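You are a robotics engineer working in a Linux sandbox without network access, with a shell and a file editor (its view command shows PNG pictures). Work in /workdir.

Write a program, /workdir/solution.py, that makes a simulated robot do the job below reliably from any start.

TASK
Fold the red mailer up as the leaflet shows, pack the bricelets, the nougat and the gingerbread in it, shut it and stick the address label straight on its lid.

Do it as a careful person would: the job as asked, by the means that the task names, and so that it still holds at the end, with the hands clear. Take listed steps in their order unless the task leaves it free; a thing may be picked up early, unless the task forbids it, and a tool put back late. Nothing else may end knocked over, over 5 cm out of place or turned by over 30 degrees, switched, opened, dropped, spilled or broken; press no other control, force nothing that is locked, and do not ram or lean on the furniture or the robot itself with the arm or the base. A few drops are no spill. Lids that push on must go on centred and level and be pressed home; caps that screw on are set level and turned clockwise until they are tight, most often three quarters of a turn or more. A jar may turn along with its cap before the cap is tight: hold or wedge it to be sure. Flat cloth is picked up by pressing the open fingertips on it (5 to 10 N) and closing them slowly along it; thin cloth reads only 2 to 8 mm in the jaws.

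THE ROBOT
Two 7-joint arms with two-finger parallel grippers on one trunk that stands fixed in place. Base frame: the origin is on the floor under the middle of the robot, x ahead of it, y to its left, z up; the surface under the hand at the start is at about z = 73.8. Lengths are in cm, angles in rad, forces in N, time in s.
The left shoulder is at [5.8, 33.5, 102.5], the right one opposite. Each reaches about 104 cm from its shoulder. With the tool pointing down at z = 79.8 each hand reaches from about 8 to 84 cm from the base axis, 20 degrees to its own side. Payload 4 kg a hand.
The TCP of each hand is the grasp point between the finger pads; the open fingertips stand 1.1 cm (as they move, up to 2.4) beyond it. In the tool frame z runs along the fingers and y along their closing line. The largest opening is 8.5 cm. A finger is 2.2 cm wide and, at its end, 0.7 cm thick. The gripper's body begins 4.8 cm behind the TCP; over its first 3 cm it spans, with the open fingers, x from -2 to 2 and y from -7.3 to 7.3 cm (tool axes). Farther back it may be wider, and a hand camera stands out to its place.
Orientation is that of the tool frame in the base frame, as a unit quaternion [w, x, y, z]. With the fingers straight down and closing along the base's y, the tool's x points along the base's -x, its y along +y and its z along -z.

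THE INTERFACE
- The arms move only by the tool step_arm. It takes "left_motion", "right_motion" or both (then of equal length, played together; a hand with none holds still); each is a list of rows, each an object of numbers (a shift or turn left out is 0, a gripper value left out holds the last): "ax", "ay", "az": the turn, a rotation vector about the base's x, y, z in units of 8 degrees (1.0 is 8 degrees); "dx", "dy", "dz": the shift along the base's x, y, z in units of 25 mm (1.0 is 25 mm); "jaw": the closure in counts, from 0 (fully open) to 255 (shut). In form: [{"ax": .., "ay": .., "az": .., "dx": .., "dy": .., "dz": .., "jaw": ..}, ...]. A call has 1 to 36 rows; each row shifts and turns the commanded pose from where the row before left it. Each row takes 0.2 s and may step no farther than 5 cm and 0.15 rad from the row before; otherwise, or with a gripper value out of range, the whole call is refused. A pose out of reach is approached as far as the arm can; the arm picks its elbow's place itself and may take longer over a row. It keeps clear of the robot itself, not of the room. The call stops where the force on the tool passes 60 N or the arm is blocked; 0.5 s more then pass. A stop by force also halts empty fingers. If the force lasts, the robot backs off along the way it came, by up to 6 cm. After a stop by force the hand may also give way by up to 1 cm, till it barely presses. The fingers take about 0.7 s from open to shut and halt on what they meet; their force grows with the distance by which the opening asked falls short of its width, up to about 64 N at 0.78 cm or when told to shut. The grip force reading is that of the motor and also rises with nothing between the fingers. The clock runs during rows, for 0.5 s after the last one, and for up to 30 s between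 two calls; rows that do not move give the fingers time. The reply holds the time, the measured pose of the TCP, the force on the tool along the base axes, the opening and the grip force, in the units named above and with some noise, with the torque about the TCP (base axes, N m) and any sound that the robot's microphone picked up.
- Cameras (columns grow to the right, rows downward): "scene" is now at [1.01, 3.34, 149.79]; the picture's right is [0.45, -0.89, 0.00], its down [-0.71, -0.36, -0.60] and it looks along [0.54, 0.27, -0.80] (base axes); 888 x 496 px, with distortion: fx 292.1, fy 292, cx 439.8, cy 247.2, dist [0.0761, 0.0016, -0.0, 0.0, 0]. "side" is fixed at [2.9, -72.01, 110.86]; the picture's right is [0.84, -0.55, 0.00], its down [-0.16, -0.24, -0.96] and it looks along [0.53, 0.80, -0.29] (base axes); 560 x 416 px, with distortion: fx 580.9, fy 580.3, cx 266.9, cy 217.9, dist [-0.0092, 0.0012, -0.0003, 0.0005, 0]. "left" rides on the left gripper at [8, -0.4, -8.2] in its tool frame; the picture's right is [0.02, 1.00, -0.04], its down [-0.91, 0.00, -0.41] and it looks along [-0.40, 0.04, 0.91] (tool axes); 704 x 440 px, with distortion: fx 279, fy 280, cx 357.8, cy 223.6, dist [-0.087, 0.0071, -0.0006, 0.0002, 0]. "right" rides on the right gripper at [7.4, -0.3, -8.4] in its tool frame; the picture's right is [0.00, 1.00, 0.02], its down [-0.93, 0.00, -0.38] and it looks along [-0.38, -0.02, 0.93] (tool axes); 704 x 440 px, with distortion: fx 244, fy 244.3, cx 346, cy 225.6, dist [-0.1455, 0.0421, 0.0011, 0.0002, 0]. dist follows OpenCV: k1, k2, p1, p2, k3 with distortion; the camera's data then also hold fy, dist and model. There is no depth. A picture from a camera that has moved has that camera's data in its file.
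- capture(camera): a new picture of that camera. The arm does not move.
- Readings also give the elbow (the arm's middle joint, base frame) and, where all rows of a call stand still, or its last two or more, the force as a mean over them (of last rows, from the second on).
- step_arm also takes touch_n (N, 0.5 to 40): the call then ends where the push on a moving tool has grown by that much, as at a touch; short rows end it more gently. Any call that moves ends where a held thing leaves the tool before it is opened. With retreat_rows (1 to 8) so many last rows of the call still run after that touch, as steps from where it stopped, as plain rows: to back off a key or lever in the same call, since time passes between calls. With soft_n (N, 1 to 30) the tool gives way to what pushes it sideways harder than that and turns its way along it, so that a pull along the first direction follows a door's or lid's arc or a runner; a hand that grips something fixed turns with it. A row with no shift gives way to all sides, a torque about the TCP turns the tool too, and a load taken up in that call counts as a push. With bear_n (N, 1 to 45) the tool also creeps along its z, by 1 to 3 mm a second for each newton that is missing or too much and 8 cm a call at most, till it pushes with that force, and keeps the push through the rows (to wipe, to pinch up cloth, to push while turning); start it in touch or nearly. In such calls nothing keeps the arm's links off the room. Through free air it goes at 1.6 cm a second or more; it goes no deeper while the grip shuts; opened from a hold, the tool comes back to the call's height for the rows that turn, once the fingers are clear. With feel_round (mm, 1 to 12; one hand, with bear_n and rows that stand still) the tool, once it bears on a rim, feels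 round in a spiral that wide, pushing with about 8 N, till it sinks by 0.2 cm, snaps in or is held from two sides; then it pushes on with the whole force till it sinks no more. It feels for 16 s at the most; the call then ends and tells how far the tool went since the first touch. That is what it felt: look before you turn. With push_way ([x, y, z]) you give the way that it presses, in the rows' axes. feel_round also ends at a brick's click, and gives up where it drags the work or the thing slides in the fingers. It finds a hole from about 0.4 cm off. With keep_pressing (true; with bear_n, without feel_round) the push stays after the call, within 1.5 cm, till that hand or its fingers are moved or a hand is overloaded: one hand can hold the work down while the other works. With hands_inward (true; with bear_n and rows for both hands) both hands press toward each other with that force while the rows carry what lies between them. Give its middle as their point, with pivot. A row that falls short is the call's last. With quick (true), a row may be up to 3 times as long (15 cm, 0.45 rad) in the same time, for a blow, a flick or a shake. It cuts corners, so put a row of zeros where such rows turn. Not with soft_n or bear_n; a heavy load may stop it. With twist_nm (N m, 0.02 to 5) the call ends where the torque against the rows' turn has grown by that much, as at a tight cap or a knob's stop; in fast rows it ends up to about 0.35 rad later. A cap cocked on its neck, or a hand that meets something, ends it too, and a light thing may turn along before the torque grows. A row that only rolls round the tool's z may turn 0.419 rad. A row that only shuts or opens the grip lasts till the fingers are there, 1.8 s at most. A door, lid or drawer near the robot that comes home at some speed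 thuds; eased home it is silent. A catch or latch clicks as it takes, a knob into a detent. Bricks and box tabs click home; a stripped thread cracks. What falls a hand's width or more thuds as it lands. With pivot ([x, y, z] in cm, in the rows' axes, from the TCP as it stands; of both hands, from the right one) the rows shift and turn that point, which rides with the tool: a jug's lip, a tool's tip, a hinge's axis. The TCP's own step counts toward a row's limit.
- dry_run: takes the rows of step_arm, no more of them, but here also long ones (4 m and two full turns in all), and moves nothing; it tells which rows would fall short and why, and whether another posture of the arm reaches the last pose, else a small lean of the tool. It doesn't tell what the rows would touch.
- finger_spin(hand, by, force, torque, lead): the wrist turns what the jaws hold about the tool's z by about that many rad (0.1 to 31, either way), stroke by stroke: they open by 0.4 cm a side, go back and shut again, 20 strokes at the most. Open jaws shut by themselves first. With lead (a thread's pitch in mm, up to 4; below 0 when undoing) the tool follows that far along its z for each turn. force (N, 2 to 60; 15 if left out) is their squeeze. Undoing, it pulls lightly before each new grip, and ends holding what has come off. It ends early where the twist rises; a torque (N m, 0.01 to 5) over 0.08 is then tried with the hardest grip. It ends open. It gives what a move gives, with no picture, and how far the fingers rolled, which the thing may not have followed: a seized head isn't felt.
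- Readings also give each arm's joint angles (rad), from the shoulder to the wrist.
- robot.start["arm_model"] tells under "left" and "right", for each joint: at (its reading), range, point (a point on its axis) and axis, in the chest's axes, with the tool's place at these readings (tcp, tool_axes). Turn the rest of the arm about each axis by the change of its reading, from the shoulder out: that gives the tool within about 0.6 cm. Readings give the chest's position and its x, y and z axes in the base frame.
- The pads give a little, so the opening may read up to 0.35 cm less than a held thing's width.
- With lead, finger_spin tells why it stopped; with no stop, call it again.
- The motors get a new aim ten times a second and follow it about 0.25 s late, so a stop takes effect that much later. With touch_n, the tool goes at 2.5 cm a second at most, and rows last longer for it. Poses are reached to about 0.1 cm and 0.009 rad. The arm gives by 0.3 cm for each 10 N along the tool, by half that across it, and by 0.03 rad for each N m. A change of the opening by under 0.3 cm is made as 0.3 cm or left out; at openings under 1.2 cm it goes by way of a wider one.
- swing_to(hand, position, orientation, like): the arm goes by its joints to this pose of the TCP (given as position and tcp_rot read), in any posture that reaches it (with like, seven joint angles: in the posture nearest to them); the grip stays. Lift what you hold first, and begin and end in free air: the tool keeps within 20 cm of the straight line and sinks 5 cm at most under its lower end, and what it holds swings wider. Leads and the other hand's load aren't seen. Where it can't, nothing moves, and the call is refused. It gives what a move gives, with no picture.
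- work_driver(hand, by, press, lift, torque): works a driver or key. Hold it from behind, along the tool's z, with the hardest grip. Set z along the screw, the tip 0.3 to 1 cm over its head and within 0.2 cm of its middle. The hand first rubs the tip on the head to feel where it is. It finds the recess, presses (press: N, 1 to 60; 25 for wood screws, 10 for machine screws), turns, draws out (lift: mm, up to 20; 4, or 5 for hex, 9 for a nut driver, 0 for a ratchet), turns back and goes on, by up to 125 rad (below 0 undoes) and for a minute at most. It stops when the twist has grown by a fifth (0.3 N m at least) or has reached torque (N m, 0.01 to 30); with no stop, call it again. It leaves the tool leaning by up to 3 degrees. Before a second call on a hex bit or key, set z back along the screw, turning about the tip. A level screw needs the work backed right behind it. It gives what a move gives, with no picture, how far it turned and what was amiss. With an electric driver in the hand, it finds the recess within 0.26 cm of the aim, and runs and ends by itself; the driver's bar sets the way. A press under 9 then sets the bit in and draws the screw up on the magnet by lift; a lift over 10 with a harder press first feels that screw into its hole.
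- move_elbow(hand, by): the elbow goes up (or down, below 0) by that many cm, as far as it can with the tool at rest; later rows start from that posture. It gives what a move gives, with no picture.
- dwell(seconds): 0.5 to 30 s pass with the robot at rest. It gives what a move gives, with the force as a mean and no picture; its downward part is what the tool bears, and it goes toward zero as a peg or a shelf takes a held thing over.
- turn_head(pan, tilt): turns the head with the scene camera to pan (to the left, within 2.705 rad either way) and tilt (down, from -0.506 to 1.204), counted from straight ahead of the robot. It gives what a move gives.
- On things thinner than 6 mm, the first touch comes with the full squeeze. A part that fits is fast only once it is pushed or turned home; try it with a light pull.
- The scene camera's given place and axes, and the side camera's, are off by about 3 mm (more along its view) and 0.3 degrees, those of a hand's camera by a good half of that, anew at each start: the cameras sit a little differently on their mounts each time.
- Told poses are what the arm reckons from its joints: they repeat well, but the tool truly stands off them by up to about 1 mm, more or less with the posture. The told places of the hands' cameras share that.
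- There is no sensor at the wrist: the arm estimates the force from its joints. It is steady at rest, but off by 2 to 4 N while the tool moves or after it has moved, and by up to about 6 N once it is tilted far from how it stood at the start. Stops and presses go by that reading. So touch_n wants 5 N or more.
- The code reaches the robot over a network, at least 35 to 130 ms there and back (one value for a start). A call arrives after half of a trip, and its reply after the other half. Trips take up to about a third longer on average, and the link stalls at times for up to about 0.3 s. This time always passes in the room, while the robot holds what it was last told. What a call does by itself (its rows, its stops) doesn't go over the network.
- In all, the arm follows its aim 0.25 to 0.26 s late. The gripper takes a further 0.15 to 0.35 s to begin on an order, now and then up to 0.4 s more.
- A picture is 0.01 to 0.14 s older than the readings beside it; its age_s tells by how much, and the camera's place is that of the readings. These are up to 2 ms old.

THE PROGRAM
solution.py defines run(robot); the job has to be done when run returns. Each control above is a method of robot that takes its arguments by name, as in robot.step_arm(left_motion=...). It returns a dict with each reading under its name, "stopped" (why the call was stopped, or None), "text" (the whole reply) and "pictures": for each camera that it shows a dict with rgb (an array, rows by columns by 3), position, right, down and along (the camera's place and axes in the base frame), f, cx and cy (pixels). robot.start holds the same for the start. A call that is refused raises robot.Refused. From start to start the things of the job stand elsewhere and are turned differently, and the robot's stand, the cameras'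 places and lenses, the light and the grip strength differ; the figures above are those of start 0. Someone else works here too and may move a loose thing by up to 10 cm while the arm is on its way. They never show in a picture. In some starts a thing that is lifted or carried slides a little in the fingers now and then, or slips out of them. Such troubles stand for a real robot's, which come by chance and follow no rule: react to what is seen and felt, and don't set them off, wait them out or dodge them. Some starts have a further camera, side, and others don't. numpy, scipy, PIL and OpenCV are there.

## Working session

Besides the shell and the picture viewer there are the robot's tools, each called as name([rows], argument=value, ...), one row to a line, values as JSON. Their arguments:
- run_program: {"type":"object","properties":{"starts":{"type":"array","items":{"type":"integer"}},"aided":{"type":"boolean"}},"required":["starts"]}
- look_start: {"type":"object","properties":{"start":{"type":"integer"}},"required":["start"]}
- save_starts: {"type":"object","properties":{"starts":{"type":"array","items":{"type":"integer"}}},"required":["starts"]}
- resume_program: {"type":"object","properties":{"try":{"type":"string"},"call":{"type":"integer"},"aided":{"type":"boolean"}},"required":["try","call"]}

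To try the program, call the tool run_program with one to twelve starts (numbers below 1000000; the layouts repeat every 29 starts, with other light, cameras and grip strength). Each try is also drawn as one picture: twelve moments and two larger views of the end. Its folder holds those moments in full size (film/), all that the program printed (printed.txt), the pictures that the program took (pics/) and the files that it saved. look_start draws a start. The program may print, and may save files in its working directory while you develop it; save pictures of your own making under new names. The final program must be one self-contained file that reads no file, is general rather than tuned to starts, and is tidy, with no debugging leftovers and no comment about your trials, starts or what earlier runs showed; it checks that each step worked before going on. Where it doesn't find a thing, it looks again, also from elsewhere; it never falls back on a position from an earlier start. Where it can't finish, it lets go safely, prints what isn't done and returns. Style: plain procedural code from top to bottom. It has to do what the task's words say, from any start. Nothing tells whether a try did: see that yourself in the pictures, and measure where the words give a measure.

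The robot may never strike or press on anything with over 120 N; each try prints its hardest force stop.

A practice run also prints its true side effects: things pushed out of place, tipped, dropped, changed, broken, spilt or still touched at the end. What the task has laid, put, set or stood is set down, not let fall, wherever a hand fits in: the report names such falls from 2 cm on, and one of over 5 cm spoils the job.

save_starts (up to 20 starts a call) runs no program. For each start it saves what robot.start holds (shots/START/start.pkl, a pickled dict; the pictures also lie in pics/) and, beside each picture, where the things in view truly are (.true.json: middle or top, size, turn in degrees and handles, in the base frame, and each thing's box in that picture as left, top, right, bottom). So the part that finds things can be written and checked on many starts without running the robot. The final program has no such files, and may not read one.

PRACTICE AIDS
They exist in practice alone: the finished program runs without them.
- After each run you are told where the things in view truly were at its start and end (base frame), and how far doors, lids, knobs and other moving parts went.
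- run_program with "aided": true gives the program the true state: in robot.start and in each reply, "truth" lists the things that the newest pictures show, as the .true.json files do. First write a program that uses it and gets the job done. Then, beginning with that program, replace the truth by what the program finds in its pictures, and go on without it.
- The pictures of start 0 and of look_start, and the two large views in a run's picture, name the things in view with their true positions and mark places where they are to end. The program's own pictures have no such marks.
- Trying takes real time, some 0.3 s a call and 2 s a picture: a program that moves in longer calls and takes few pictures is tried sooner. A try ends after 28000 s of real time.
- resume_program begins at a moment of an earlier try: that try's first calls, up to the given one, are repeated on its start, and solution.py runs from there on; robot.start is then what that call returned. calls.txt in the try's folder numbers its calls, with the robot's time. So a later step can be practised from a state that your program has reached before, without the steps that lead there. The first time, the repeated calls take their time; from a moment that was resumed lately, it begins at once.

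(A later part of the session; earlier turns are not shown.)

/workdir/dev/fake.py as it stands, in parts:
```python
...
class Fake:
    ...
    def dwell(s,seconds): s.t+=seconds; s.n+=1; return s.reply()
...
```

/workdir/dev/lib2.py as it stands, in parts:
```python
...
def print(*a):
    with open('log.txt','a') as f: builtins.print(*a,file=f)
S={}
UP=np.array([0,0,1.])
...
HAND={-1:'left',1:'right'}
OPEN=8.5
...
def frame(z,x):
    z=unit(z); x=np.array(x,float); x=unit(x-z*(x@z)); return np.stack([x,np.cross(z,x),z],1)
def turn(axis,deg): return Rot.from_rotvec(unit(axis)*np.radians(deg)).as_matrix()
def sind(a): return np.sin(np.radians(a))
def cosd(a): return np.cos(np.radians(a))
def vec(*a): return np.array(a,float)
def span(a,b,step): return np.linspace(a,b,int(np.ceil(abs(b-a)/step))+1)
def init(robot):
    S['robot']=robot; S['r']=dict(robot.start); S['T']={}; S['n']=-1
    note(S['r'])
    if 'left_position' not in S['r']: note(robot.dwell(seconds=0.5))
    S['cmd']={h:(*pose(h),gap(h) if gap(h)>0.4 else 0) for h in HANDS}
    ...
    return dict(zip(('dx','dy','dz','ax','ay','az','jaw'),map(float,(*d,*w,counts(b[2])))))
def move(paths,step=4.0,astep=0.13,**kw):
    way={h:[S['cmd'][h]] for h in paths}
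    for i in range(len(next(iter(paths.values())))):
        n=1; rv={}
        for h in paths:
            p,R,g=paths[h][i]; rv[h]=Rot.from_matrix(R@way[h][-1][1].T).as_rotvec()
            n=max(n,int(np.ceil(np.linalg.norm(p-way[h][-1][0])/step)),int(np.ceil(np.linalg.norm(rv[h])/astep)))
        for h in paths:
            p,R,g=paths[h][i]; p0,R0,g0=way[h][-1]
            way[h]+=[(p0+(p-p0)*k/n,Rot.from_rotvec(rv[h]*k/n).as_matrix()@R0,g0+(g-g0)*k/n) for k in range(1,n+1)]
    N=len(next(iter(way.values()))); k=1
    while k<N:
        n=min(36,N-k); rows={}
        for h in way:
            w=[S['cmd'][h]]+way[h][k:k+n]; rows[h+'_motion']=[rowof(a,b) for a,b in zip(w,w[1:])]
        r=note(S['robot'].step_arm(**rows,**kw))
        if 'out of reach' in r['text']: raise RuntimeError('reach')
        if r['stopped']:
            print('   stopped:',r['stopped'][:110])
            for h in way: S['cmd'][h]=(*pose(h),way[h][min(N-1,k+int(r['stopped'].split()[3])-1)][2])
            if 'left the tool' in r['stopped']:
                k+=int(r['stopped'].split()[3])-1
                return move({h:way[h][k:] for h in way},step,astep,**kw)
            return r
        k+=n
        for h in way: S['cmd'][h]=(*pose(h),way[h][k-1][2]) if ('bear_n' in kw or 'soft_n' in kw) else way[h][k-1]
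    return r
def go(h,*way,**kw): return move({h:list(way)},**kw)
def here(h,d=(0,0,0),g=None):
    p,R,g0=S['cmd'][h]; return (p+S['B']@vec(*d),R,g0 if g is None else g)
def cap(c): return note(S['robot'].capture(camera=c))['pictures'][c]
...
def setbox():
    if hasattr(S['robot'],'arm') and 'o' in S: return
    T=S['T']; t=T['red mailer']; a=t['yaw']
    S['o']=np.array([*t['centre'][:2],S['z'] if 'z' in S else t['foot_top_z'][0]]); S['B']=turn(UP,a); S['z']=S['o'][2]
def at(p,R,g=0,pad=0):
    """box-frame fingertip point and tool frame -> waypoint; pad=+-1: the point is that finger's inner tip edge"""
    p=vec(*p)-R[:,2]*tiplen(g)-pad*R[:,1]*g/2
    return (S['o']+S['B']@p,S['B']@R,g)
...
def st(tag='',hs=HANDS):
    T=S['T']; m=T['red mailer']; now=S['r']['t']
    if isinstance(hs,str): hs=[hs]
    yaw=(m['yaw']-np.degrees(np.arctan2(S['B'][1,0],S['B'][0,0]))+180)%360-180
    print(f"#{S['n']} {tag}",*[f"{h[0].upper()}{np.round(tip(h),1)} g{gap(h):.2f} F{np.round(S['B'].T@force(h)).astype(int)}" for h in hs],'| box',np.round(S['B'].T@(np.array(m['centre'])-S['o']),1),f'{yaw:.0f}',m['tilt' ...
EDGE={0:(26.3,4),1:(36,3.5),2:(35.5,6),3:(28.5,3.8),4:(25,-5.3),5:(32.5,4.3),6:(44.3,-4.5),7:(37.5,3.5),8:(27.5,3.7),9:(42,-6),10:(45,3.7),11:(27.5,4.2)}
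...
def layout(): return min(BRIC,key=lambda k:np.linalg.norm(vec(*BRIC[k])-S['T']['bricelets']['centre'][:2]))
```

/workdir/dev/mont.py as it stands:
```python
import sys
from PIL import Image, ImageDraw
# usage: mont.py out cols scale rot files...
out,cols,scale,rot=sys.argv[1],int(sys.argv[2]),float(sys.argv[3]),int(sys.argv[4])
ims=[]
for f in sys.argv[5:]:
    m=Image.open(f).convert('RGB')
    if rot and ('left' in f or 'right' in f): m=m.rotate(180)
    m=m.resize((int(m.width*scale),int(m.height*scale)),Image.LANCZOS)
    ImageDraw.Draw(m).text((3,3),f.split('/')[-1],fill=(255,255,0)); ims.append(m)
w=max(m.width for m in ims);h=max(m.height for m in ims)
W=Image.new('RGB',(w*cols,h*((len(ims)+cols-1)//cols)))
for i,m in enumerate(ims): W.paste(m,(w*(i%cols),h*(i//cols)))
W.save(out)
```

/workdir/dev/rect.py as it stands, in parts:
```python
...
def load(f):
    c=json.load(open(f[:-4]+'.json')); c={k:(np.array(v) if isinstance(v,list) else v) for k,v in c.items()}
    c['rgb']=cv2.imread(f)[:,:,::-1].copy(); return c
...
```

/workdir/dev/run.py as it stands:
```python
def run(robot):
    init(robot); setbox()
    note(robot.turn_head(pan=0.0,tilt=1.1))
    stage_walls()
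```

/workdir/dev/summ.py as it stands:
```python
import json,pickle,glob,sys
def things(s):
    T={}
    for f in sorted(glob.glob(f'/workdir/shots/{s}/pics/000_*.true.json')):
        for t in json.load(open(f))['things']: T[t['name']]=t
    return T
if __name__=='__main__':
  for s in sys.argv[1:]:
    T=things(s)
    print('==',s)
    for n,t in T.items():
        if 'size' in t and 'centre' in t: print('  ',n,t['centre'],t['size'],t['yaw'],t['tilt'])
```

View /workdir/start0/pics/000_scene.png

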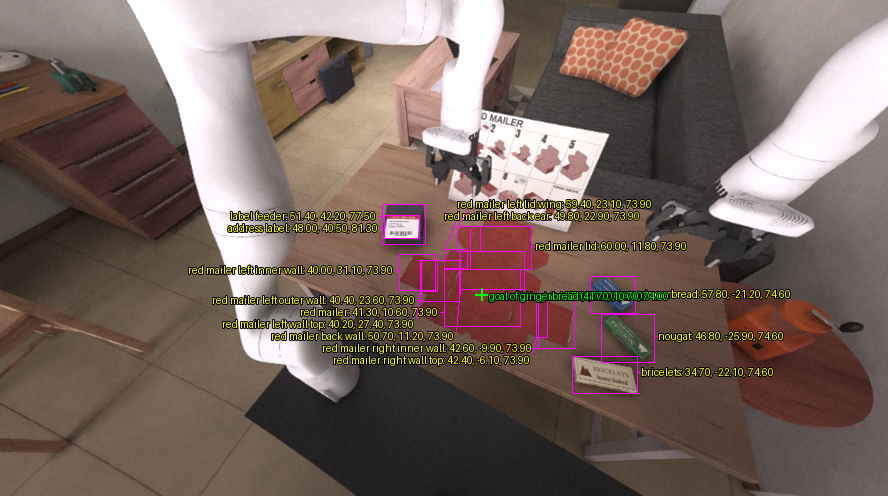

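```bash
cd /workdir && cat $(dev/L)/log.txt; cat $(dev/L)/calls.txt | cut -c1-200; cat dev/fake.py
```

```text
#5 press L[-0.1 10.   0.1] g8.57 F[-2 -4 13] | box [0.  0.  0.1] 0 0 
#6 drag L[ 0.  10.4  0.1] g8.64 F[ 1  5 11] | box [0.2 0.4 0.1] 0 0 
   TEXT right hand out of reach, approached as far as the arm can: row 13 (row 13: the arm would meet the robot's body; short by 0.6 cm and 0.0 rad)
1 1.4 s turn_head
2 4.6 s step_arm
3 4.8 s capture
4 8.6 s step_arm
5 10.2 s step_arm
6 12.9 s step_arm
7 16.5 s step_arm
"""Kinematics-only stand-in for the robot: python3 dev/fake.py start [file]"""
import numpy as np, pickle, sys, json, runpy, os
sys.path.insert(0,'/workdir/dev')
from scipy.spatial.transform import Rotation as Rot
from summ import things
def rod(a,t):
    K=np.array([[0,-a[2],a[1]],[a[2],0,-a[0]],[-a[1],a[0],0]]); return np.eye(3)+np.sin(t)*K+(1-np.cos(t))*K@K
class Arm:
    def __init__(s,m,chest):
        s.at=np.array(m['at']); s.lim=np.array(m['range']); s.pt=np.array(m['point'])+chest; s.ax=np.array(m['axis']); s.ax/=np.linalg.norm(s.ax,axis=1)[:,None]
        s.tcp=np.array(m['tcp'])+chest; s.R0=Rot.from_matrix(np.array(m['tool_axes']).T).as_matrix(); s.q=s.at.copy()
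    def fk(s,q):
        R=np.eye(3); t=np.zeros(3); P=[];A=[]
        for i in range(7):
            P.append(R@s.pt[i]+t); A.append(R@s.ax[i]); Ri=rod(s.ax[i],q[i]-s.at[i]); t=t+R@(s.pt[i]-Ri@s.pt[i]); R=R@Ri
        return R@s.tcp+t,R@s.R0,np.array(P),np.array(A)
    def ik(s,p,R,q=None,n=40):
        q=(s.q if q is None else q).copy()
        for it in range(n):
            p0,R0,P,A=s.fk(q); e=np.r_[(p-p0)/30,Rot.from_matrix(R@R0.T).as_rotvec()]
            if np.linalg.norm(e)<1e-4: break
            J=np.vstack([np.cross(A,p0-P).T/30,A.T]); free=np.ones(7)
            for k in range(3):
                Jf=J*free; dq=Jf.T@np.linalg.solve(Jf@Jf.T+1e-3*np.eye(6),e)
                bad=((q<=s.lim[:,0]+1e-6)&(dq<0))|((q>=s.lim[:,1]-1e-6)&(dq>0))
                if not bad.any(): break
                free[bad]=0
            q=np.clip(q+dq*min(1,0.3/max(1e-9,abs(dq).max())),s.lim[:,0],s.lim[:,1])
        return q,np.linalg.norm(e[:3])*30,np.linalg.norm(e[3:])
def segdist(a,b,c,d):
    t=np.linspace(0,1,12)[:,None]; return np.linalg.norm((a+(b-a)*t)[:,None]-(c+(d-c)*t)[None],axis=2).min()
from scipy.spatial import cKDTree
from functools import lru_cache
def boxpts(x,y,z,d=0.8):
    g=np.stack(np.meshgrid(*[np.linspace(a,b,int(abs(b-a)/d)+2) for a,b in (x,y,z)],indexing='ij'),-1); m=np.ones(g.shape[:3],bool); m[1:-1,1:-1,1:-1]=False
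    return g[m]
def tube(a,b,r,d=1.2):
    a=np.array(a,float);b=np.array(b,float); n=(b-a)/np.linalg.norm(b-a); e=np.cross(n,[0.3,0.5,0.81]); e/=np.linalg.norm(e); f=np.cross(n,e)
    t=np.linspace(0,6.283,int(6.3*r/d)+1)[:-1,None]
    return (np.linspace(a,b,int(np.linalg.norm(b-a)/d)+2)[:,None]+r*(np.cos(t)*e+np.sin(t)*f)).reshape(-1,3)
@lru_cache(None)
def handpts(g):
    t=1.1+np.sqrt(5.75**2-(3.7-(8.54-g)/2)**2)-4.4; y=g/2; k=g/8.5
    a=np.array([y+2.3,t-4.9]); b=np.array([5.6+1.1*min(1,2*k),-6.3-2.3*k]); c=np.array([y+0.7,t-4.4]); e=np.array([1.3,-7.7])
    F=[boxpts((-1.1,1.1),(y,y+0.7),(t-3.75,t),0.5),boxpts((-.7,.7),(y+.7,y+1.35),(t-3.75,t-0.5),0.5),boxpts((-1.4,1.4),(y,y+2.9),(t-5.3,t-4.1))]
    for w in np.linspace(0,1,7):
        p=a+(b-a)*w; F.append(tube((-1.8,*p),(1.8,*p),0.7,0.8)); p=c+(e-c)*w; F.append(tube((-2,*p),(2,*p),0.6,0.8))
    F=np.vstack(F)
    return np.vstack([F,F*[1,-1,1],boxpts((-1.5,1.5),(-2.3,2.3),(-7,-4.8)),boxpts((-1.5,1.5),(-4.2,4.2),(-10.3,-7)),tube((0,0,-10.3),(0,0,-16),3.8),tube((0,0,-16),(0,0,-35),4.6),
      boxpts((-5.7,-3),(-2,2),(-12.3,-8.4)),boxpts((6.5,10.3),(-1.5,1.5),(-11.6,-8.3)),boxpts((3.8,7),(-.6,.6),(-12.8,-10.5)),boxpts((3.8,9),(-4.6,4.6),(-18,-14))])
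class Fake:
    class Refused(Exception): pass
    def __init__(s,n):
        s.start=pickle.load(open(f'/workdir/shots/{n}/start.pkl','rb')); s.T=things(n); s.start['truth']=list(s.T.values())
        s.arm={h:Arm(s.start['arm_model'][h],np.array(s.start['chest position'])) for h in ('left','right')}
        s.cmd={h:a.fk(a.q)[:2] for h,a in s.arm.items()}; s.gap={'left':8.51,'right':8.51}; s.t=0; s.n=0
    def reply(s,text=''):
        r=dict(stopped=None,text=text or 'taken',t=round(s.t,1),truth=s.start['truth'],pictures={})
        for h,a in s.arm.items():
            p,R,P,A=a.fk(a.q); q=Rot.from_matrix(R).as_quat()
            r.update({h+'_position':list(p),h+'_tcp_rot':[q[3],*q[:3]],h+'_contact_force':[0,0,0],h+'_torque':[0,0,0],h+'_finger_gap':s.gap[h],h+'_grip_force':0,h+'_joint angles':np.round(a.q,3).tolist(),h+'_elbow':list(P[3])})
        return r
    def clear(s):
        L=[]
        for h,a in s.arm.items():
            p,R,P,A=a.fk(a.q); L.append(np.vstack([p+handpts(round(s.gap[h]*2)/2)@R.T,tube(P[1],P[3],4.8,2.5),tube(P[3],P[5],4.6,2.5)]))
        s.pts=L
        return cKDTree(L[0]).query(L[1],distance_upper_bound=4)[0].min()
    def step_arm(s,left_motion=None,right_motion=None,**kw):
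        M={h:m for h,m in (('left',left_motion),('right',right_motion)) if m}; s.n+=1; msg={}; cm=9
        for i in range(len(next(iter(M.values())))):
            for h,m in M.items():
                w=m[i]; p,R=s.cmd[h]; d=np.array([w.get(k,0) for k in ('dx','dy','dz')])*2.5; rv=np.radians([8*w.get(k,0) for k in ('ax','ay','az')])
                assert np.linalg.norm(d)<=5 and np.linalg.norm(rv)<=0.15
                s.cmd[h]=(p+d,Rot.from_rotvec(rv).as_matrix()@R); a=s.arm[h]; a.q,ep,er=a.ik(*s.cmd[h])
                if 'jaw' in w: s.gap[h]=8.51*(1-w['jaw']/255)
                if ep>0.2 or er>0.02: msg[h]=f'{h} short row {i} {ep:.1f}cm {er:.2f}rad q={np.round(a.q,2)}'
            c=s.clear()
            if c<2 and c<cm: cm=c; msg['c']=f'arms close {c:.1f} row {i}'
            s.t+=0.2
        s.t+=0.6
        s.nm=getattr(s,'nm',0)+bool(msg)
        if msg and s.nm<8: print('FAKE call',s.n,*msg.values())
        for h in msg:
            if h in s.arm: s.cmd[h]=s.arm[h].fk(s.arm[h].q)[:2]
        return s.reply()
    def dwell(s,seconds): s.t+=seconds; s.n+=1; return s.reply()
    def turn_head(s,pan,tilt): s.n+=1; return s.reply()
    def capture(s,camera): s.n+=1; return dict(stopped=None,text='taken',pictures={camera:s.start['pictures'].get(camera)})
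if __name__=='__main__':
    f=os.path.abspath(sys.argv[2] if len(sys.argv)>2 else '/workdir/solution.py'); os.makedirs('/tmp/fk',exist_ok=True); os.chdir('/tmp/fk')
    if os.path.exists('log.txt'): os.remove('log.txt')
    runpy.run_path(f)['run'](Fake(int(sys.argv[1])))
```

View /workdir/runs/015_start0/film.png

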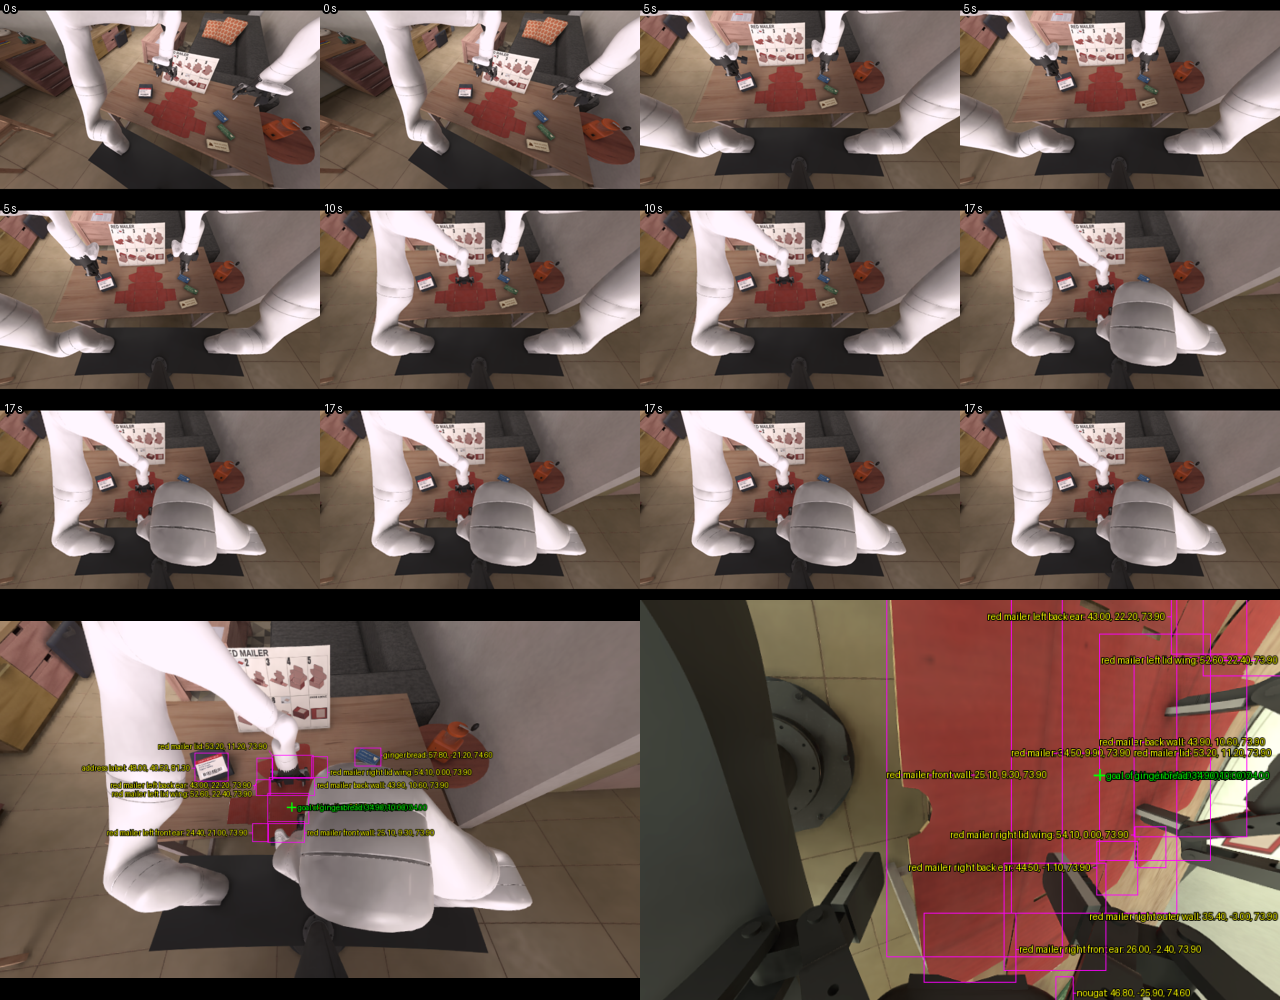

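```bash
cd /workdir
python3 - <<'EOF'
import re
s=open('dev/lib2.py').read()
old=s[s.index('def move('):s.index("    N=len(next(iter(way.values())))")]
new='''def untilt(R):
    """the tool's lean from straight down as a rotation vector, and the bearing of its camera once that lean is taken out"""
    c=np.cross(-UP,R[:,2]); n=np.linalg.norm(c); lean=c/max(n,1e-9)*np.arctan2(n,-R[2,2])
    x=Rot.from_rotvec(-lean).apply(R[:,0]); return lean,np.degrees(np.arctan2(x[1],x[0]))
def between(h,a,b,f):
    (la,ya),(lb,yb)=untilt(a[1]),untilt(b[1]); s=1 if h=='left' else -1
    ya,yb=[s*((s*y-135)%360+135) for y in (ya,yb)]; y=ya+(yb-ya)*f
    R=Rot.from_rotvec(la+(lb-la)*f).as_matrix()@frame(-UP,(cosd(y),sind(y),0))
    return (a[0]+(b[0]-a[0])*f,R,a[2]+(b[2]-a[2])*f)
def angle(Ra,Rb): return np.linalg.norm(Rot.from_matrix(Rb@Ra.T).as_rotvec())
def move(paths,step=4.0,astep=0.13,**kw):
    way={h:[S['cmd'][h]] for h in paths}
    for i in range(len(next(iter(paths.values())))):
        n=1
        for h in paths:
            a,b=way[h][-1],paths[h][i]
            rate=max(angle(between(h,a,b,f)[1],between(h,a,b,f+0.1)[1]) for f in (0,0.45,0.9))*10
            n=max(n,int(np.ceil(np.linalg.norm(b[0]-a[0])/step)),int(np.ceil(rate/astep)))
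        for h in paths:
            a=way[h][-1]; way[h]+=[between(h,a,paths[h][i],k/n) for k in range(1,n+1)]
'''
open('dev/lib2.py','w').write(s.replace(old,new))
EOF
cat > dev/st1.py <<'EOF'
def down(azimuth,lean=(0,0)):
    """tool pointing down, wrist leaning toward (u,v); camera azimuth from +v toward +u"""
    return frame((-lean[0],-lean[1],-1),(sind(azimuth),cosd(azimuth),0))
def park(s): return at((s*24,8,24),down(-s*90))
def wall_tip(u,a,r=5.6): return vec(u,-5.85-r*cosd(a)-1.04-0.1*sind(a),r*sind(a)-0.36)
def stage_walls():
    ex,eyaw=EDGE[layout()]; n=vec(cosd(eyaw),sind(eyaw),0)
    o=S['o']+n*(8.5-(S['o']-vec(ex,0,0))@n); B=turn(UP,eyaw-90)
    s=1 if o[1]>0 else -1; K,H=HAND[s],HAND[-s]; S['s']=s
    o0,B0=S['o'],S['B']; S['o'],S['B']=o,B
    move({H:[park(-s)],K:[park(s)]}); cap('scene')
    S['o'],S['B']=o0,B0
    R=down(0); c=(-s*3.8,2.5)
    go(H,at((*c,12),R,OPEN),at((*c,1.5),R,OPEN)); go(H,at((*c,-0.6),R,OPEN),step=0.5); st('press',H)
    S['o'],S['B']=o,B
    go(H,at((*c,-0.6),R,OPEN),step=0.8,astep=0.05); st('drag',H)
    setbox()
    u=s*6
    R=down(180,(s*0.1,-0.35))
    go(K,at((u+s*5,-10,8),R),at((u,-15.2,2),R),at((u,-13.6,-2.9),R)); go(K,at((u,-13.0,-3.1),R),step=1); st('under',K)
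    go(K,*[at(wall_tip(u,a,np.interp(a,[0,30],[6.1,5.6])),R) for a in span(0,120,6)],step=1); st('hooked',K)
    def tool(e): return turn((1,0,0),90-e)@down(-s*90,(s*0.45,0))
    def crease(th,r=11.7): return vec(s*5,5.85-r*cosd(th),0.1+r*sind(th))
    def grip(th,e,r=11.7): return at(crease(th,r)+4.2*vec(0,-cosd(e),sind(e)),tool(e))
    go(K,at((u,-11,4.5),R),at((u,-12,9.5),R)); st('free',K)
    go(K,at((s*7.5,-8,9.5),tool(90),OPEN),at((s*5,-8,4.3),tool(90),OPEN)); st('around',K)
    go(K,*[at((s*5,-5.85-2.15*g/OPEN,4.3),tool(90),g) for g in span(OPEN,0,1)]); dwell(0.5); st('pinched',K); cap('side')
    pull=np.clip(S['o'][0]-41,0,12)
    go(H,here(H,(0,0,3)))
    if pull:
        S['o']=S['o']-S['B'][:,1]*pull; go(K,grip(0,90),step=1.5)
    RH=down(s*90,(-s*0.55,0))
    go(H,at((-s*7,22.5,4),RH)); go(H,at((-s*7,22.5,0.1),RH),step=0.6); st('lid')
    E=lambda th: np.interp(th,[0,90,150],[90,90,115])
    for a,b in ((0,90),(90,130),(130,140),(140,146),(146,150)):
        go(K,*[grip(th,E(th),11.8) for th in span(a,b,5)]); st(f'over {b}')
    cap('side'); dwell(5); st('held')
    go(K,*[grip(th,E(th),11.8) for th in span(150,85,6)]); st('back')
    go(H,here(H,(0,0,3)),at((-s*22,20,15),RH),park(-s)); st('off',K)
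    for a,b in ((85,60),(60,30),(30,0)):
        go(K,*[grip(th,90,12) for th in span(a,b,6)]); st(f'down {b}',K)
    d=52-S['o'][0]; S['o']=S['o']+S['B']@vec(0,d,0)
    go(K,grip(0,90),step=1.5); st('carried',K); cap('side')
EOF
cat > dev/B <<'EOF'
#!/bin/sh
# build solution.py from parts: dev/B part...
cd /workdir/dev; cat "$@" > ../solution.py
EOF
chmod +x dev/B; dev/B lib2.py st1.py run.py; for s in 0 4 6 10; do echo == $s; python3 dev/fake.py $s; done
```

```text
== 0
== 4
FAKE call 2 right short row 12 6.4cm 0.16rad q=[ 0.83  1.22  2.44  2.12 -0.83  2.04 -3.05]
FAKE call 4 right short row 18 27.8cm 0.52rad q=[-0.18  1.56  3.05  2.53  0.36  2.04 -3.05]
FAKE call 5 right short row 4 1.6cm 0.02rad q=[-0.23  1.61  3.05  2.53  0.36  2.04 -2.99]
FAKE call 6 right short row 8 1.3cm 0.02rad q=[-0.04  1.56  3.05  2.53  0.28  1.89 -2.82]
FAKE call 16 right short row 12 16.3cm 0.21rad q=[-0.07  1.45  3.05  2.35  0.28  2.04 -1.15]
FAKE call 26 right short row 4 2.4cm 0.01rad q=[-0.69  1.34  3.05  2.1   0.11  2.04 -0.63]
== 6
== 10
```

```bash
cd /workdir && python3 - <<'EOF'
import pickle,numpy as np
np.set_printoptions(precision=2,suppress=True,linewidth=200)
for s in range(12):
    r=pickle.load(open(f'shots/{s}/start.pkl','rb'))
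    print(s,*[np.array(r[h+k]) for h in ('left','right') for k in ('_position','_joint angles')], np.array(r['right_tcp_rot']))
print(np.array(r['arm_model']['left']['range']).T)
EOF
```

```text
0 [ 48.87  23.74 103.74] [-0.33  0.44 -0.81  1.47  0.32  1.37  2.63] [ 50.24 -20.52 104.14] [-0.28  0.52 -0.93  1.39  0.41  1.43  2.51] [-0. -0.  1.  0.]
1 [ 52.35  14.67 102.43] [ 0.02  0.55 -0.61  1.29  0.3   1.4   2.52] [ 48.34 -24.84 106.95] [-0.52  0.52 -1.18  1.41  0.48  1.52  2.51] [0. 0. 1. 0.]
2 [ 44.94  10.01 107.5 ] [ 0.28  0.37 -0.37  1.34  0.13  1.46  2.49] [ 44.   -31.9  107.23] [-0.89  0.55 -1.51  1.56  0.55  1.55  2.52] [0. 0. 1. 0.]
3 [ 43.53  14.79 104.64] [-0.04  0.34 -0.69  1.52  0.22  1.35  2.48] [ 48.71 -24.07 104.96] [-0.48  0.53 -1.13  1.45  0.48  1.46  2.5 ] [0. 0. 1. 0.]
4 [ 37.59   0.33 103.92] [ 0.8   0.36 -0.    1.44  0.    1.35  2.34] [ 53.77 -38.76 102.01] [ 0.52  0.61  1.13  1.41 -0.55  1.46 -2.54] [0. 0. 1. 0.]
5 [ 50.51  20.02 105.3 ] [-0.23  0.5  -0.86  1.35  0.38  1.46  2.53] [ 53.95 -32.03  97.24] [-0.61  0.74 -1.16  1.47  0.69  1.38  2.55] [0. 0. 1. 0.]
6 [ 44.    13.28 104.38] [ 0.    0.37 -0.69  1.5   0.24  1.36  2.44] [ 47.77 -25.95 106.39] [-0.58  0.53 -1.22  1.45  0.49  1.5   2.51] [0. 0. 1. 0.]
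7 [ 44.84  10.36 107.5 ] [ 0.28  0.36 -0.37  1.35  0.13  1.46  2.5 ] [ 47.47 -26.46 106.75] [-0.61  0.55 -1.3   1.45  0.53  1.53  2.48] [0. 0. 1. 0.]
8 [45.68  5.12 99.79] [ 0.39  0.48 -0.35  1.41  0.17  1.27  2.39] [ 44.97 -47.89 108.82] [ 0.3   0.32  0.95  1.45 -0.26  1.5  -2.5 ] [0. 0. 1. 0.]
9 [ 45.69   5.36 100.  ] [ 0.38  0.48 -0.35  1.41  0.16  1.28  2.4 ] [ 57.14 -49.8   97.6 ] [ 0.09  0.67  0.77  1.28 -0.46  1.37 -2.48] [-0.  0.  1.  0.]
10 [52.04 15.7  99.06] [-0.02  0.56 -0.63  1.4   0.33  1.29  2.51] [ 47.88 -25.77 107.26] [-0.58  0.54 -1.25  1.42  0.5   1.54  2.5 ] [0. 0. 1. 0.]
11 [53.78  7.93 96.9 ] [ 0.27  0.64 -0.38  1.25  0.23  1.29  2.49] [ 55.18 -40.89 100.48] [ 0.45  0.66  1.12  1.38 -0.59  1.46 -2.49] [-0. -0.  1.  0.]
[[-3.05 -2.2  -3.05  0.03 -3.05 -2.04 -3.05]
 [ 3.05  2.2   3.05  2.53  3.05  2.04  3.05]]
```

run_program(starts=[0], aided=true)

```text
start 0: the program ran to its end; ended at 70 s after 32 calls; force stops 0; side effects: gp box front is still touched; picture: runs/016_start0/film.png
truly, at the start (base frame, cm): red mailer middle [41.3, 10.6, 73.9], turned -86.0 degrees; bricelets middle [34.7, -22.1, 74.6], turned -73.0 degrees; red mailer inside top [41.7, 10.7, 74.0], turned -86.0 degrees; nougat middle [46.8, -25.9, 74.6], turned 56.0 degrees; gingerbread middle [57.8, -21.2, 74.6], turned 56.0 degrees; address label middle [48.0, 40.5, 81.3], turned -64.0 degrees; red mailer left back ear middle [49.8, 22.9, 73.9], turned to 0.0 degrees (shut 90.0, open 0.0); red mailer left outer wall middle [40.4, 23.6, 73.9], turned to -0.0 degrees (shut 90.0, open 0.0); red mailer left wall top middle [40.2, 27.4, 73.9], turned to 0.0 degrees (shut 90.0, open 0.0); red mailer left lid wing middle [59.4, 23.1, 73.9],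 turned to 0.0 degrees (shut 90.0, open 0.0); red mailer left inner wall middle [40.0, 31.1, 73.9], turned to 0.0 degrees (shut 90.0, open 0.0); label feeder middle [51.4, 42.2, 77.5], turned -64.0 degrees; red mailer back wall middle [50.7, 11.2, 73.9], turned to -0.0 degrees (shut 90.0, open 0.0); red mailer right inner wall middle [42.6, -9.9, 73.9], turned to 0.0 degrees (shut 90.0, open 0.0); red mailer lid middle [60.0, 11.8, 73.9], turned to 0.0 degrees (shut 90.0, open 0.0); red mailer right wall top middle [42.4, -6.1, 73.9], turned to 0.0 degrees (shut 90.0, open 0.0)
truly, at the end (base frame, cm): red mailer middle [50.2, 11.9, 73.9], turned -74.0 degrees; bricelets middle [34.7, -22.1, 74.6], turned -73.0 degrees; red mailer inside top [50.6, 12.0, 74.0], turned -74.0 degrees; nougat middle [46.8, -25.9, 74.6], turned 56.0 degrees; gingerbread middle [57.8, -21.2, 74.6], turned 56.0 degrees; address label middle [48.0, 40.5, 81.3], turned -64.0 degrees; red mailer front wall middle [44.4, 10.2, 77.4], turned to 88.2 degrees (shut 90.0, open 0.0); red mailer right front ear middle [47.8, -1.0, 77.3], turned to 0.0 degrees (shut 90.0, open 0.0); red mailer right outer wall middle [53.8, -0.5, 73.9], turned to 0.3 degrees (shut 90.0, open 0.0); red mailer right wall top middle [54.9, -4.2, 73.9], turned to -0.0 degrees (shut 90.0, open 0.0); red mailer back wall middle [57.5, 14.0, 77.0], turned to 61.1 degrees (shut 90.0, open 0.0); red mailer right back ear middle [60.7, 2.8, 76.9], turned to 0.0 degrees (shut 90.0, open 0.0); red mailer right inner wall middle [56.0, -7.8, 73.9], turned to -0.0 degrees (shut 90.0, open 0.0); red mailer left front ear middle [41.1, 21.4, 77.3], turned to -1.2 degrees (shut 90.0, open 0.0); red mailer right lid wing middle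 [65.0, 4.5, 85.3], turned to 0.0 degrees (shut 90.0, open 0.0); red mailer lid middle [61.8, 15.3, 85.2], turned to -0.1 degrees (shut 90.0, open 0.0)
truly, parts that move: red mailer left back ear turns from 90 (shut) to 0 (open) degrees: 0 at the start, -0.4 to 0.2 on the way, 0 at the end; red mailer left outer wall turns from 90 (shut) to 0 (open) degrees: -0 at the start, -5.7 to 0.5 on the way, 0.5 at the end; red mailer left wall top turns from 90 (shut) to 0 (open) degrees: 0 at the start, -1.3 to 0 on the way, -1.3 at the end; red mailer left lid wing turns from 90 (shut) to 0 (open) degrees: 0 at the start, 0 to 0.6 on the way, 0.6 at the end; red mailer left inner wall turns from 90 (shut) to 0 (open) degrees: 0 at the start, -1.3 to 0 on the way, -1.3 at the end; red mailer back wall turns from 90 (shut) to 0 (open) degrees: -0 at the start, -0 to 88.7 on the way, 61.1 at the end; red mailer right inner wall turns from 90 (shut) to 0 (open) degrees: 0 at the start, 0 to 0 on the way, -0 at the end; red mailer lid turns from 90 (shut) to 0 (open) degrees: 0 at the start, -0.1 to 2.7 on the way, -0.1 at the end
```

```bash
cd /workdir && cat $(dev/L)/log.txt; ls $(dev/L)/pics; python3 dev/mont.py v/a.png 3 1 0 $(dev/L)/pics/0[1-9]*side.png
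```

```text
#5 press L[-3.8  2.6  0.1] g8.57 F[-3 -4 18] | box [0.  0.  0.1] 0 0 
#6 drag L[-3.7  2.8 -0. ] g8.68 F[ 0  4 11] | box [0.1 0.6 0.1] 0 0 
#8 under R[  6.  -13.   -3.1] g0.00 F[ 1 -1  0] | box [0.1 0.6 0.1] 0 0 
#9 hooked R[ 6.  -4.2  4.5] g0.00 F[ 1 -2  1] | box [0.1 0.6 0.1] 0 0 fw=114
#10 free R[  5.9 -12.1   9.5] g0.00 F[-2  1  0] | box [0.1 0.6 0.1] 0 0 fw=55
#11 around R[ 5.  -8.   4.2] g8.48 F[ 1  2 -1] | box [0.1 0.6 0.1] 0 0 fw=55
#13 pinched R[ 5.  -5.8  4.4] g0.20 F[-1  1  1] | box [0.2 0.3 0.1] 0 0 fw=89
   stopped: stopped in row 1 (left hand): the held thing left the tool; the commanded pose is now the measured one
#18 lid L[-7.  22.5  0.6] g0.00 F[-2 -2 15] R[ 5.  -5.9  4.4] g0.20 F[1 0 0] | box [0.2 0.1 0.1] 0 0 fw=90
#19 over 90 L[-6.9 22.6  0.6] g0.00 F[-2 -2 15] R[ 5.1  5.8 16.2] g0.20 F[1 0 1] | box [0.3 6.  6. ] 0 89 bw=89
#20 over 130 L[-6.9 22.6  0.6] g0.00 F[-2 -2 15] R[ 5.1 14.6 13.3] g0.20 F[2 1 4] | box [0.4 9.8 4.6] 0 129 fw=-22
#21 over 140 L[-6.9 22.6  0.6] g0.00 F[-2 -2 15] R[ 5.1 16.3 11.8] g0.20 F[3 2 3] | box [ 0.3 10.5  3.9] 0 139 fw=-28 low=-3
#22 over 146 L[-6.9 22.6  0.6] g0.00 F[-2 -2 15] R[ 5.1 17.3 11.1] g0.20 F[2 2 8] | box [ 0.4 10.9  3.8] 0 145 fw=-32 lfe=-2 low=-5 lid=3 row=-3
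#23 over 150 L[-6.9 22.7  0.6] g0.00 F[-2  0 13] R[ 5.1 17.5 11. ] g0.20 F[ 6 -6 18] | box [ 0.4 10.9  3.8] 0 145 fw=-29 lfe=-3 low=-6 lid=3 row=-3
#25 held L[-6.9 22.7  0.6] g0.00 F[-2  0 13] R[ 5.1 17.6 11. ] g0.20 F[ 6 -6 18] | box [ 0.4 10.9  3.8] 0 145 fw=-29 lfe=-3 low=-6 lid=3 row=-3
#26 back L[-6.9 22.7  0.6] g0.00 F[-1 -1 14] R[ 5.1  4.8 16.1] g0.20 F[-1  3  0] | box [0.3 5.5 6. ] 0 84 bw=84 fw=6
#27 off R[ 5.1  4.8 16.1] g0.20 F[0 1 0] | box [0.3 5.5 6. ] 0 84 bw=84 fw=6
#28 down 60 R[ 5.1 -0.2 14.8] g0.20 F[0 0 1] | box [0.3 2.6 5.3] 0 63 bw=63 fw=26
#29 down 30 R[ 5.  -4.6 10.4] g0.20 F[2 2 1] | box [0.1 0.6 3.1] 0 31 bw=61 fw=58
#30 down 0 R[ 5.  -6.2  4.5] g0.20 F[2 3 2] | box [ 0.2 -0.2  0.1] 0 0 bw=61 fw=89
#31 carried R[ 5.3 -6.7  4.4] g0.59 F[ 7 -6  5] | box [-0.7 -1.7  0.1] 12 0 bw=61 fw=88
000_left.json
000_left.png
000_right.json
000_right.png
000_scene.json
000_scene.png
000_side.json
000_side.png
003_scene.json
003_scene.png
018_side.json
018_side.png
031_side.json
031_side.png
042_side.json
042_side.png
```

View /workdir/v/a.png

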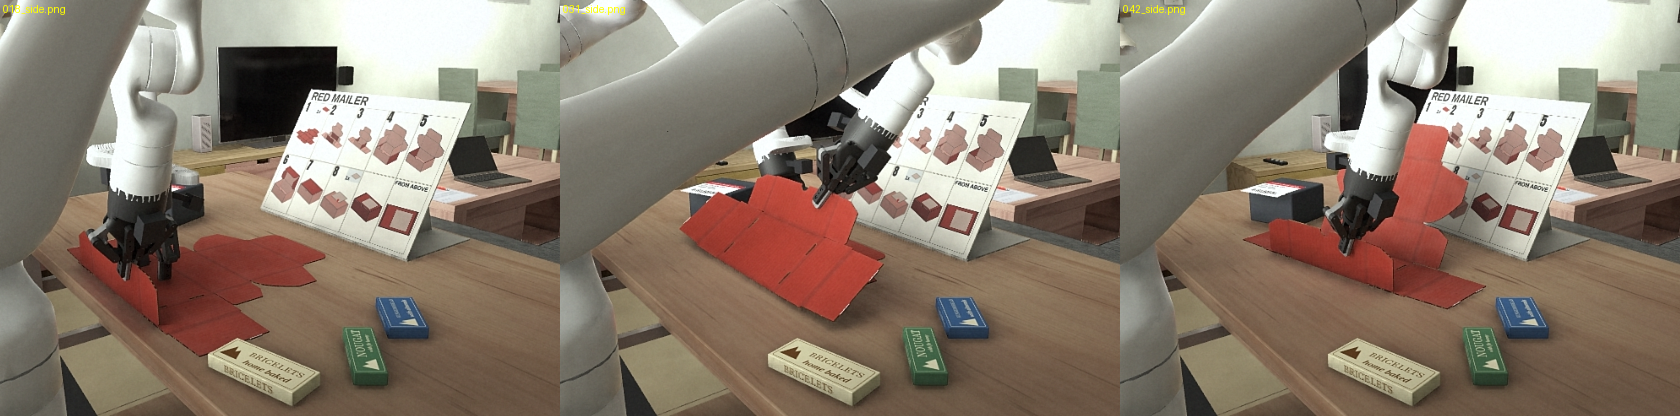

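```bash
cd /workdir
cat > dev/st2.py <<'EOF'
def holder(s): return down(-s*90,(s*0.45,0))
def hold(s,roll=0):
    Q=turn((0,1,0),s*roll); e=vec(s*9.3,0,0)
    return at(e+Q@(vec(s*5,-5.85,4.3)-e),Q@holder(s))
def ear_tip(s,e,a,R,z,r=4.0):
    """s: side, e: -1 front / +1 back"""
    d=vec(s*cosd(a),-e*sind(a),0); n=vec(s*sind(a),e*cosd(a),0)
    return vec(s*9.07,e*5.85,z)+r*d+n*(0.1+abs(n@R[:,0])*1.1+abs(n@R[:,1])*0.9)
def stage_ears(s):
    W=HAND[s]
    R=down(180,(s*1.1,0)); p=ear_tip(s,1,0,R,2.3)+vec(0,2,0)
    go(W,at(p-R[:,2]*10+vec(0,0,8),R),at(p-R[:,2]*6,R),at(p,R)); st('behind',W)
    RR=lambda a: down(180,(s*1.1,np.interp(a,[60,125],[0,-0.3])))
    for a,b in ((0,45),(45,90),(90,135)):
        go(W,*[at(ear_tip(s,1,x,RR(x),2.3),RR(x)) for x in span(a,b,12)],step=1); cap(W); st(f'ear {b}',W)
    dwell(2); cap('side')
    go(W,at((s*12,0,3),RR(135)),step=1.5); st('left',W)
    R=down(180,(s*0.35,0)); p=ear_tip(s,-1,-10,R,3)
    go(W,at((s*14,-1,10),R),at((*p[:2],10),R),at(p,R))
    go(W,*[at(ear_tip(s,-1,x,R,3),R) for x in span(0,135,12)],step=1); st('ear',W); dwell(2)
    go(W,at((s*12,-1,3),R),at((s*14,-3,10),R),step=1.5); cap('scene'); cap('side'); st('left',W)
def stage_side(s):
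    W,H=HAND[s],HAND[-s]
    R=down(180,(s*0.1,-0.47))
    move({H:[hold(-s,10)],W:[at((s*19,-9,8),R)]}); st('rolled')
    go(W,at((s*19,-8.5,0.9),R)); go(W,at((s*19,-5.3,0.9),R),step=1); cap('side'); st('under',W)
    def flap(a,r=10): return vec(s*(9.3+r*cosd(a)+0.8*sind(a)),0,r*sind(a)-0.3)
    move({H:[hold(-s,10),hold(-s)],W:[at(flap(20)+vec(0,-5.3,0),R),at(flap(35)+vec(0,-5.0,0),R)]},step=1); cap('side'); st('up 35',W)
    RR=lambda a: down(180,(s*np.interp(a,[35,70],[0.1,0.4]),np.interp(a,[50,85],[-0.47,0])))
    for a,b in ((35,60),(60,80),(80,95)):
        go(W,*[at(flap(x)+vec(0,np.interp(x,[50,85],[-5,-2]),0),RR(x)) for x in span(a,b,6)],step=1); cap('side'); st(f'up {b}',W)
    cap(W); cap('scene'); st('up',W)
EOF
cat > dev/run.py <<'EOF'
def run(robot):
    init(robot); cap('scene'); setbox()
    S['o']=vec(52,4,S['z']); go('right',here('right',(5,3,0)),hold(1),step=1.5); st('carried')
    stage_ears(-1); stage_side(-1)
EOF
dev/B lib2.py st1.py st2.py run.py
```

```text
(no output)
```

resume_program(try="016_start0", call=30, aided=true)

```text
start 0: the program ran to its end; ended at 111 s after 32 calls; force stops 0; side effects: gp box front is still touched; picture: runs/017_start0/film.png
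truly, at the start (base frame, cm): red mailer middle [41.3, 10.6, 73.9], turned -86.0 degrees; bricelets middle [34.7, -22.1, 74.6], turned -73.0 degrees; red mailer inside top [41.7, 10.7, 74.0], turned -86.0 degrees; nougat middle [46.8, -25.9, 74.6], turned 56.0 degrees; gingerbread middle [57.8, -21.2, 74.6], turned 56.0 degrees; address label middle [48.0, 40.5, 81.3], turned -64.0 degrees; red mailer left back ear middle [49.8, 22.9, 73.9], turned to 0.0 degrees (shut 90.0, open 0.0); red mailer left outer wall middle [40.4, 23.6, 73.9], turned to -0.0 degrees (shut 90.0, open 0.0); red mailer left wall top middle [40.2, 27.4, 73.9], turned to 0.0 degrees (shut 90.0, open 0.0); red mailer left lid wing middle [59.4, 23.1, 73.9], turned to 0.0 degrees (shut 90.0, open 0.0); red mailer left inner wall middle [40.0, 31.1, 73.9], turned to 0.0 degrees (shut 90.0, open 0.0); label feeder middle [51.4, 42.2, 77.5], turned -64.0 degrees; red mailer back wall middle [50.7, 11.2, 73.9], turned to -0.0 degrees (shut 90.0, open 0.0); red mailer right inner wall middle [42.6, -9.9, 73.9], turned to 0.0 degrees (shut 90.0, open 0.0); red mailer lid middle [60.0, 11.8, 73.9], turned to 0.0 degrees (shut 90.0, open 0.0); red mailer right wall top middle [42.4, -6.1, 73.9], turned to 0.0 degrees (shut 90.0, open 0.0)
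truly, at the end (base frame, cm): red mailer middle [52.4, 3.8, 73.9], turned -87.0 degrees; bricelets middle [36.1, -26.0, 74.6], turned -88.0 degrees; red mailer inside top [52.8, 3.8, 74.0], turned -87.0 degrees; nougat middle [46.7, -26.5, 74.6], turned 55.0 degrees; gingerbread middle [60.4, -22.8, 74.6], turned 41.0 degrees; address label middle [48.0, 40.5, 81.3], turned -64.0 degrees; red mailer front wall middle [46.5, 3.5, 77.5], turned to 89.9 degrees (shut 90.0, open 0.0); red mailer right front ear middle [47.2, -8.2, 77.4], turned to 0.1 degrees (shut 90.0, open 0.0); red mailer left front ear middle [48.5, 13.4, 77.3], turned to 74.3 degrees (shut 90.0, open 0.0); red mailer left back ear middle [56.7, 14.3, 77.9], turned to 64.3 degrees (shut 90.0, open 0.0); red mailer right outer wall middle [53.1, -9.1, 74.0], turned to 0.2 degrees (shut 90.0, open 0.0); red mailer left outer wall middle [51.6, 16.7, 74.0], turned to 2.9 degrees (shut 90.0, open 0.0); red mailer left lid wing middle [62.2, 15.7, 86.0], turned to 0.6 degrees (shut 90.0, open 0.0); red mailer left wall top middle [51.4, 20.5, 74.2], turned to -0.2 degrees (shut 90.0, open 0.0); red mailer right wall top middle [53.4, -13.0, 74.0], turned to 0.6 degrees (shut 90.0, open 0.0); red mailer right back ear middle [60.1, -7.5, 77.2], turned to 0.1 degrees (shut 90.0, open 0.0)
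truly, parts that move: red mailer left back ear turns from 90 (shut) to 0 (open) degrees: 0 at the start, -1.7 to 116.6 on the way, 64.3 at the end; red mailer left outer wall turns from 90 (shut) to 0 (open) degrees: -0 at the start, -5.7 to 2.9 on the way, 2.9 at the end; red mailer left wall top turns from 90 (shut) to 0 (open) degrees: 0 at the start, -1.3 to 0 on the way, -0.2 at the end; red mailer left lid wing turns from 90 (shut) to 0 (open) degrees: 0 at the start, 0 to 0.6 on the way, 0.6 at the end; red mailer left inner wall turns from 90 (shut) to 0 (open) degrees: 0 at the start, -1.3 to 0.4 on the way, 0.4 at the end; red mailer back wall turns from 90 (shut) to 0 (open) degrees: -0 at the start, -0 to 88.7 on the way, 69 at the end; red mailer right inner wall turns from 90 (shut) to 0 (open) degrees: 0 at the start, 0 to 0 on the way, 0 at the end; red mailer lid turns from 90 (shut) to 0 (open) degrees: 0 at the start, -0.1 to 2.7 on the way, -0.1 at the end
```

```bash
cd /workdir && cat $(dev/L)/log.txt; ls $(dev/L)/pics/*.png | xargs -n1 basename | tr '\n' ' '
```

```text
#2 carried L[-31.3  -9.5  24. ] g0.00 F[0 0 0] R[ 4.9 -5.8  4.4] g0.20 F[ 1 -2  6] | box [0.1 0.1 0.1] 0 0 bw=61 fw=91
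#3 behind L[-13.8   9.3   2.5] g0.00 F[-12   3   5] | box [0.7 0.4 0.1] -2 0 fw=91 lbe=-2
#5 ear 45 L[-12.9   3.9   2.3] g0.00 F[-3  3  1] | box [0.2 0.3 0.1] -1 0 fw=90 lbe=46
#7 ear 90 L[-9.9  1.7  2.4] g0.00 F[-2  3  0] | box [0.2 0.3 0.1] -1 0 bw=72 fw=90 lbe=83
#9 ear 135 L[-7.1  2.1  2.4] g0.00 F[-1  3  1] | box [0.2 0.3 0.1] -1 0 bw=69 fw=90 lbe=116
#12 left L[-12.1  -0.1   3. ] g0.00 F[-1  2  0] | box [0.2 0.3 0.1] -1 0 fw=90 lbe=64
#14 ear L[-7.3 -2.1  3. ] g0.00 F[-2  1  0] | box [0.2 0.3 0.1] -1 0 bw=69 fw=90 lbe=64 lfe=134
#18 left L[-14.1  -3.1  10.1] g0.00 F[-1  1  0] | box [0.2 0.3 0.1] -1 0 fw=90 lbe=64 lfe=74
#19 rolled L[-19.1  -9.1   8. ] g0.00 F[1 1 3] R[ 5.6 -5.7  5.2] g0.20 F[-2  2  8] | box [0.6 0.3 1.3] 0 5 bw=69 fw=90 lfe=74 row=2 rwt=3
#22 under L[-19.1  -5.4   0.9] g0.00 F[ 0 -2  1] | box [0.6 0.3 1.2] 0 5 bw=69 fw=90 lfe=74 row=2 rwt=3
#24 up 35 L[-18.   -5.1   5.5] g0.00 F[0 0 0] | box [0.3 0.4 0.1] -1 0 bw=69 fw=90 lfe=74 low=3
#26 up 60 L[-15.1  -4.3   8.4] g0.00 F[0 2 1] | box [0.2 0.4 0.1] -1 0 fw=90 lbe=64 lfe=74 low=3
#28 up 80 L[-11.9  -2.6   9.6] g0.00 F[-2  0  0] | box [0.2 0.4 0.1] -1 0 fw=90 lbe=64 lfe=74 low=3
#30 up 95 L[-9.3 -2.1  9.7] g0.00 F[-2  0  1] | box [0.2 0.4 0.1] -1 0 fw=90 lbe=64 lfe=74 low=3
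#32 up L[-9.3 -2.1  9.7] g0.00 F[-2  0  1] | box [0.2 0.4 0.1] -1 0 fw=90 lbe=64 lfe=74 low=3
042_scene.png 047_left.png 049_left.png 052_left.png 054_side.png 062_scene.png 063_side.png 068_side.png 070_side.png 072_side.png 075_side.png 077_side.png 078_left.png 079_scene.png 
```

```bash
cd /workdir && P=$(dev/L)/pics; python3 dev/mont.py v/a.png 2 1 0 $P/054_side.png $P/068_side.png $P/052_left.png $P/078_left.png
```

```text
(no output)
```

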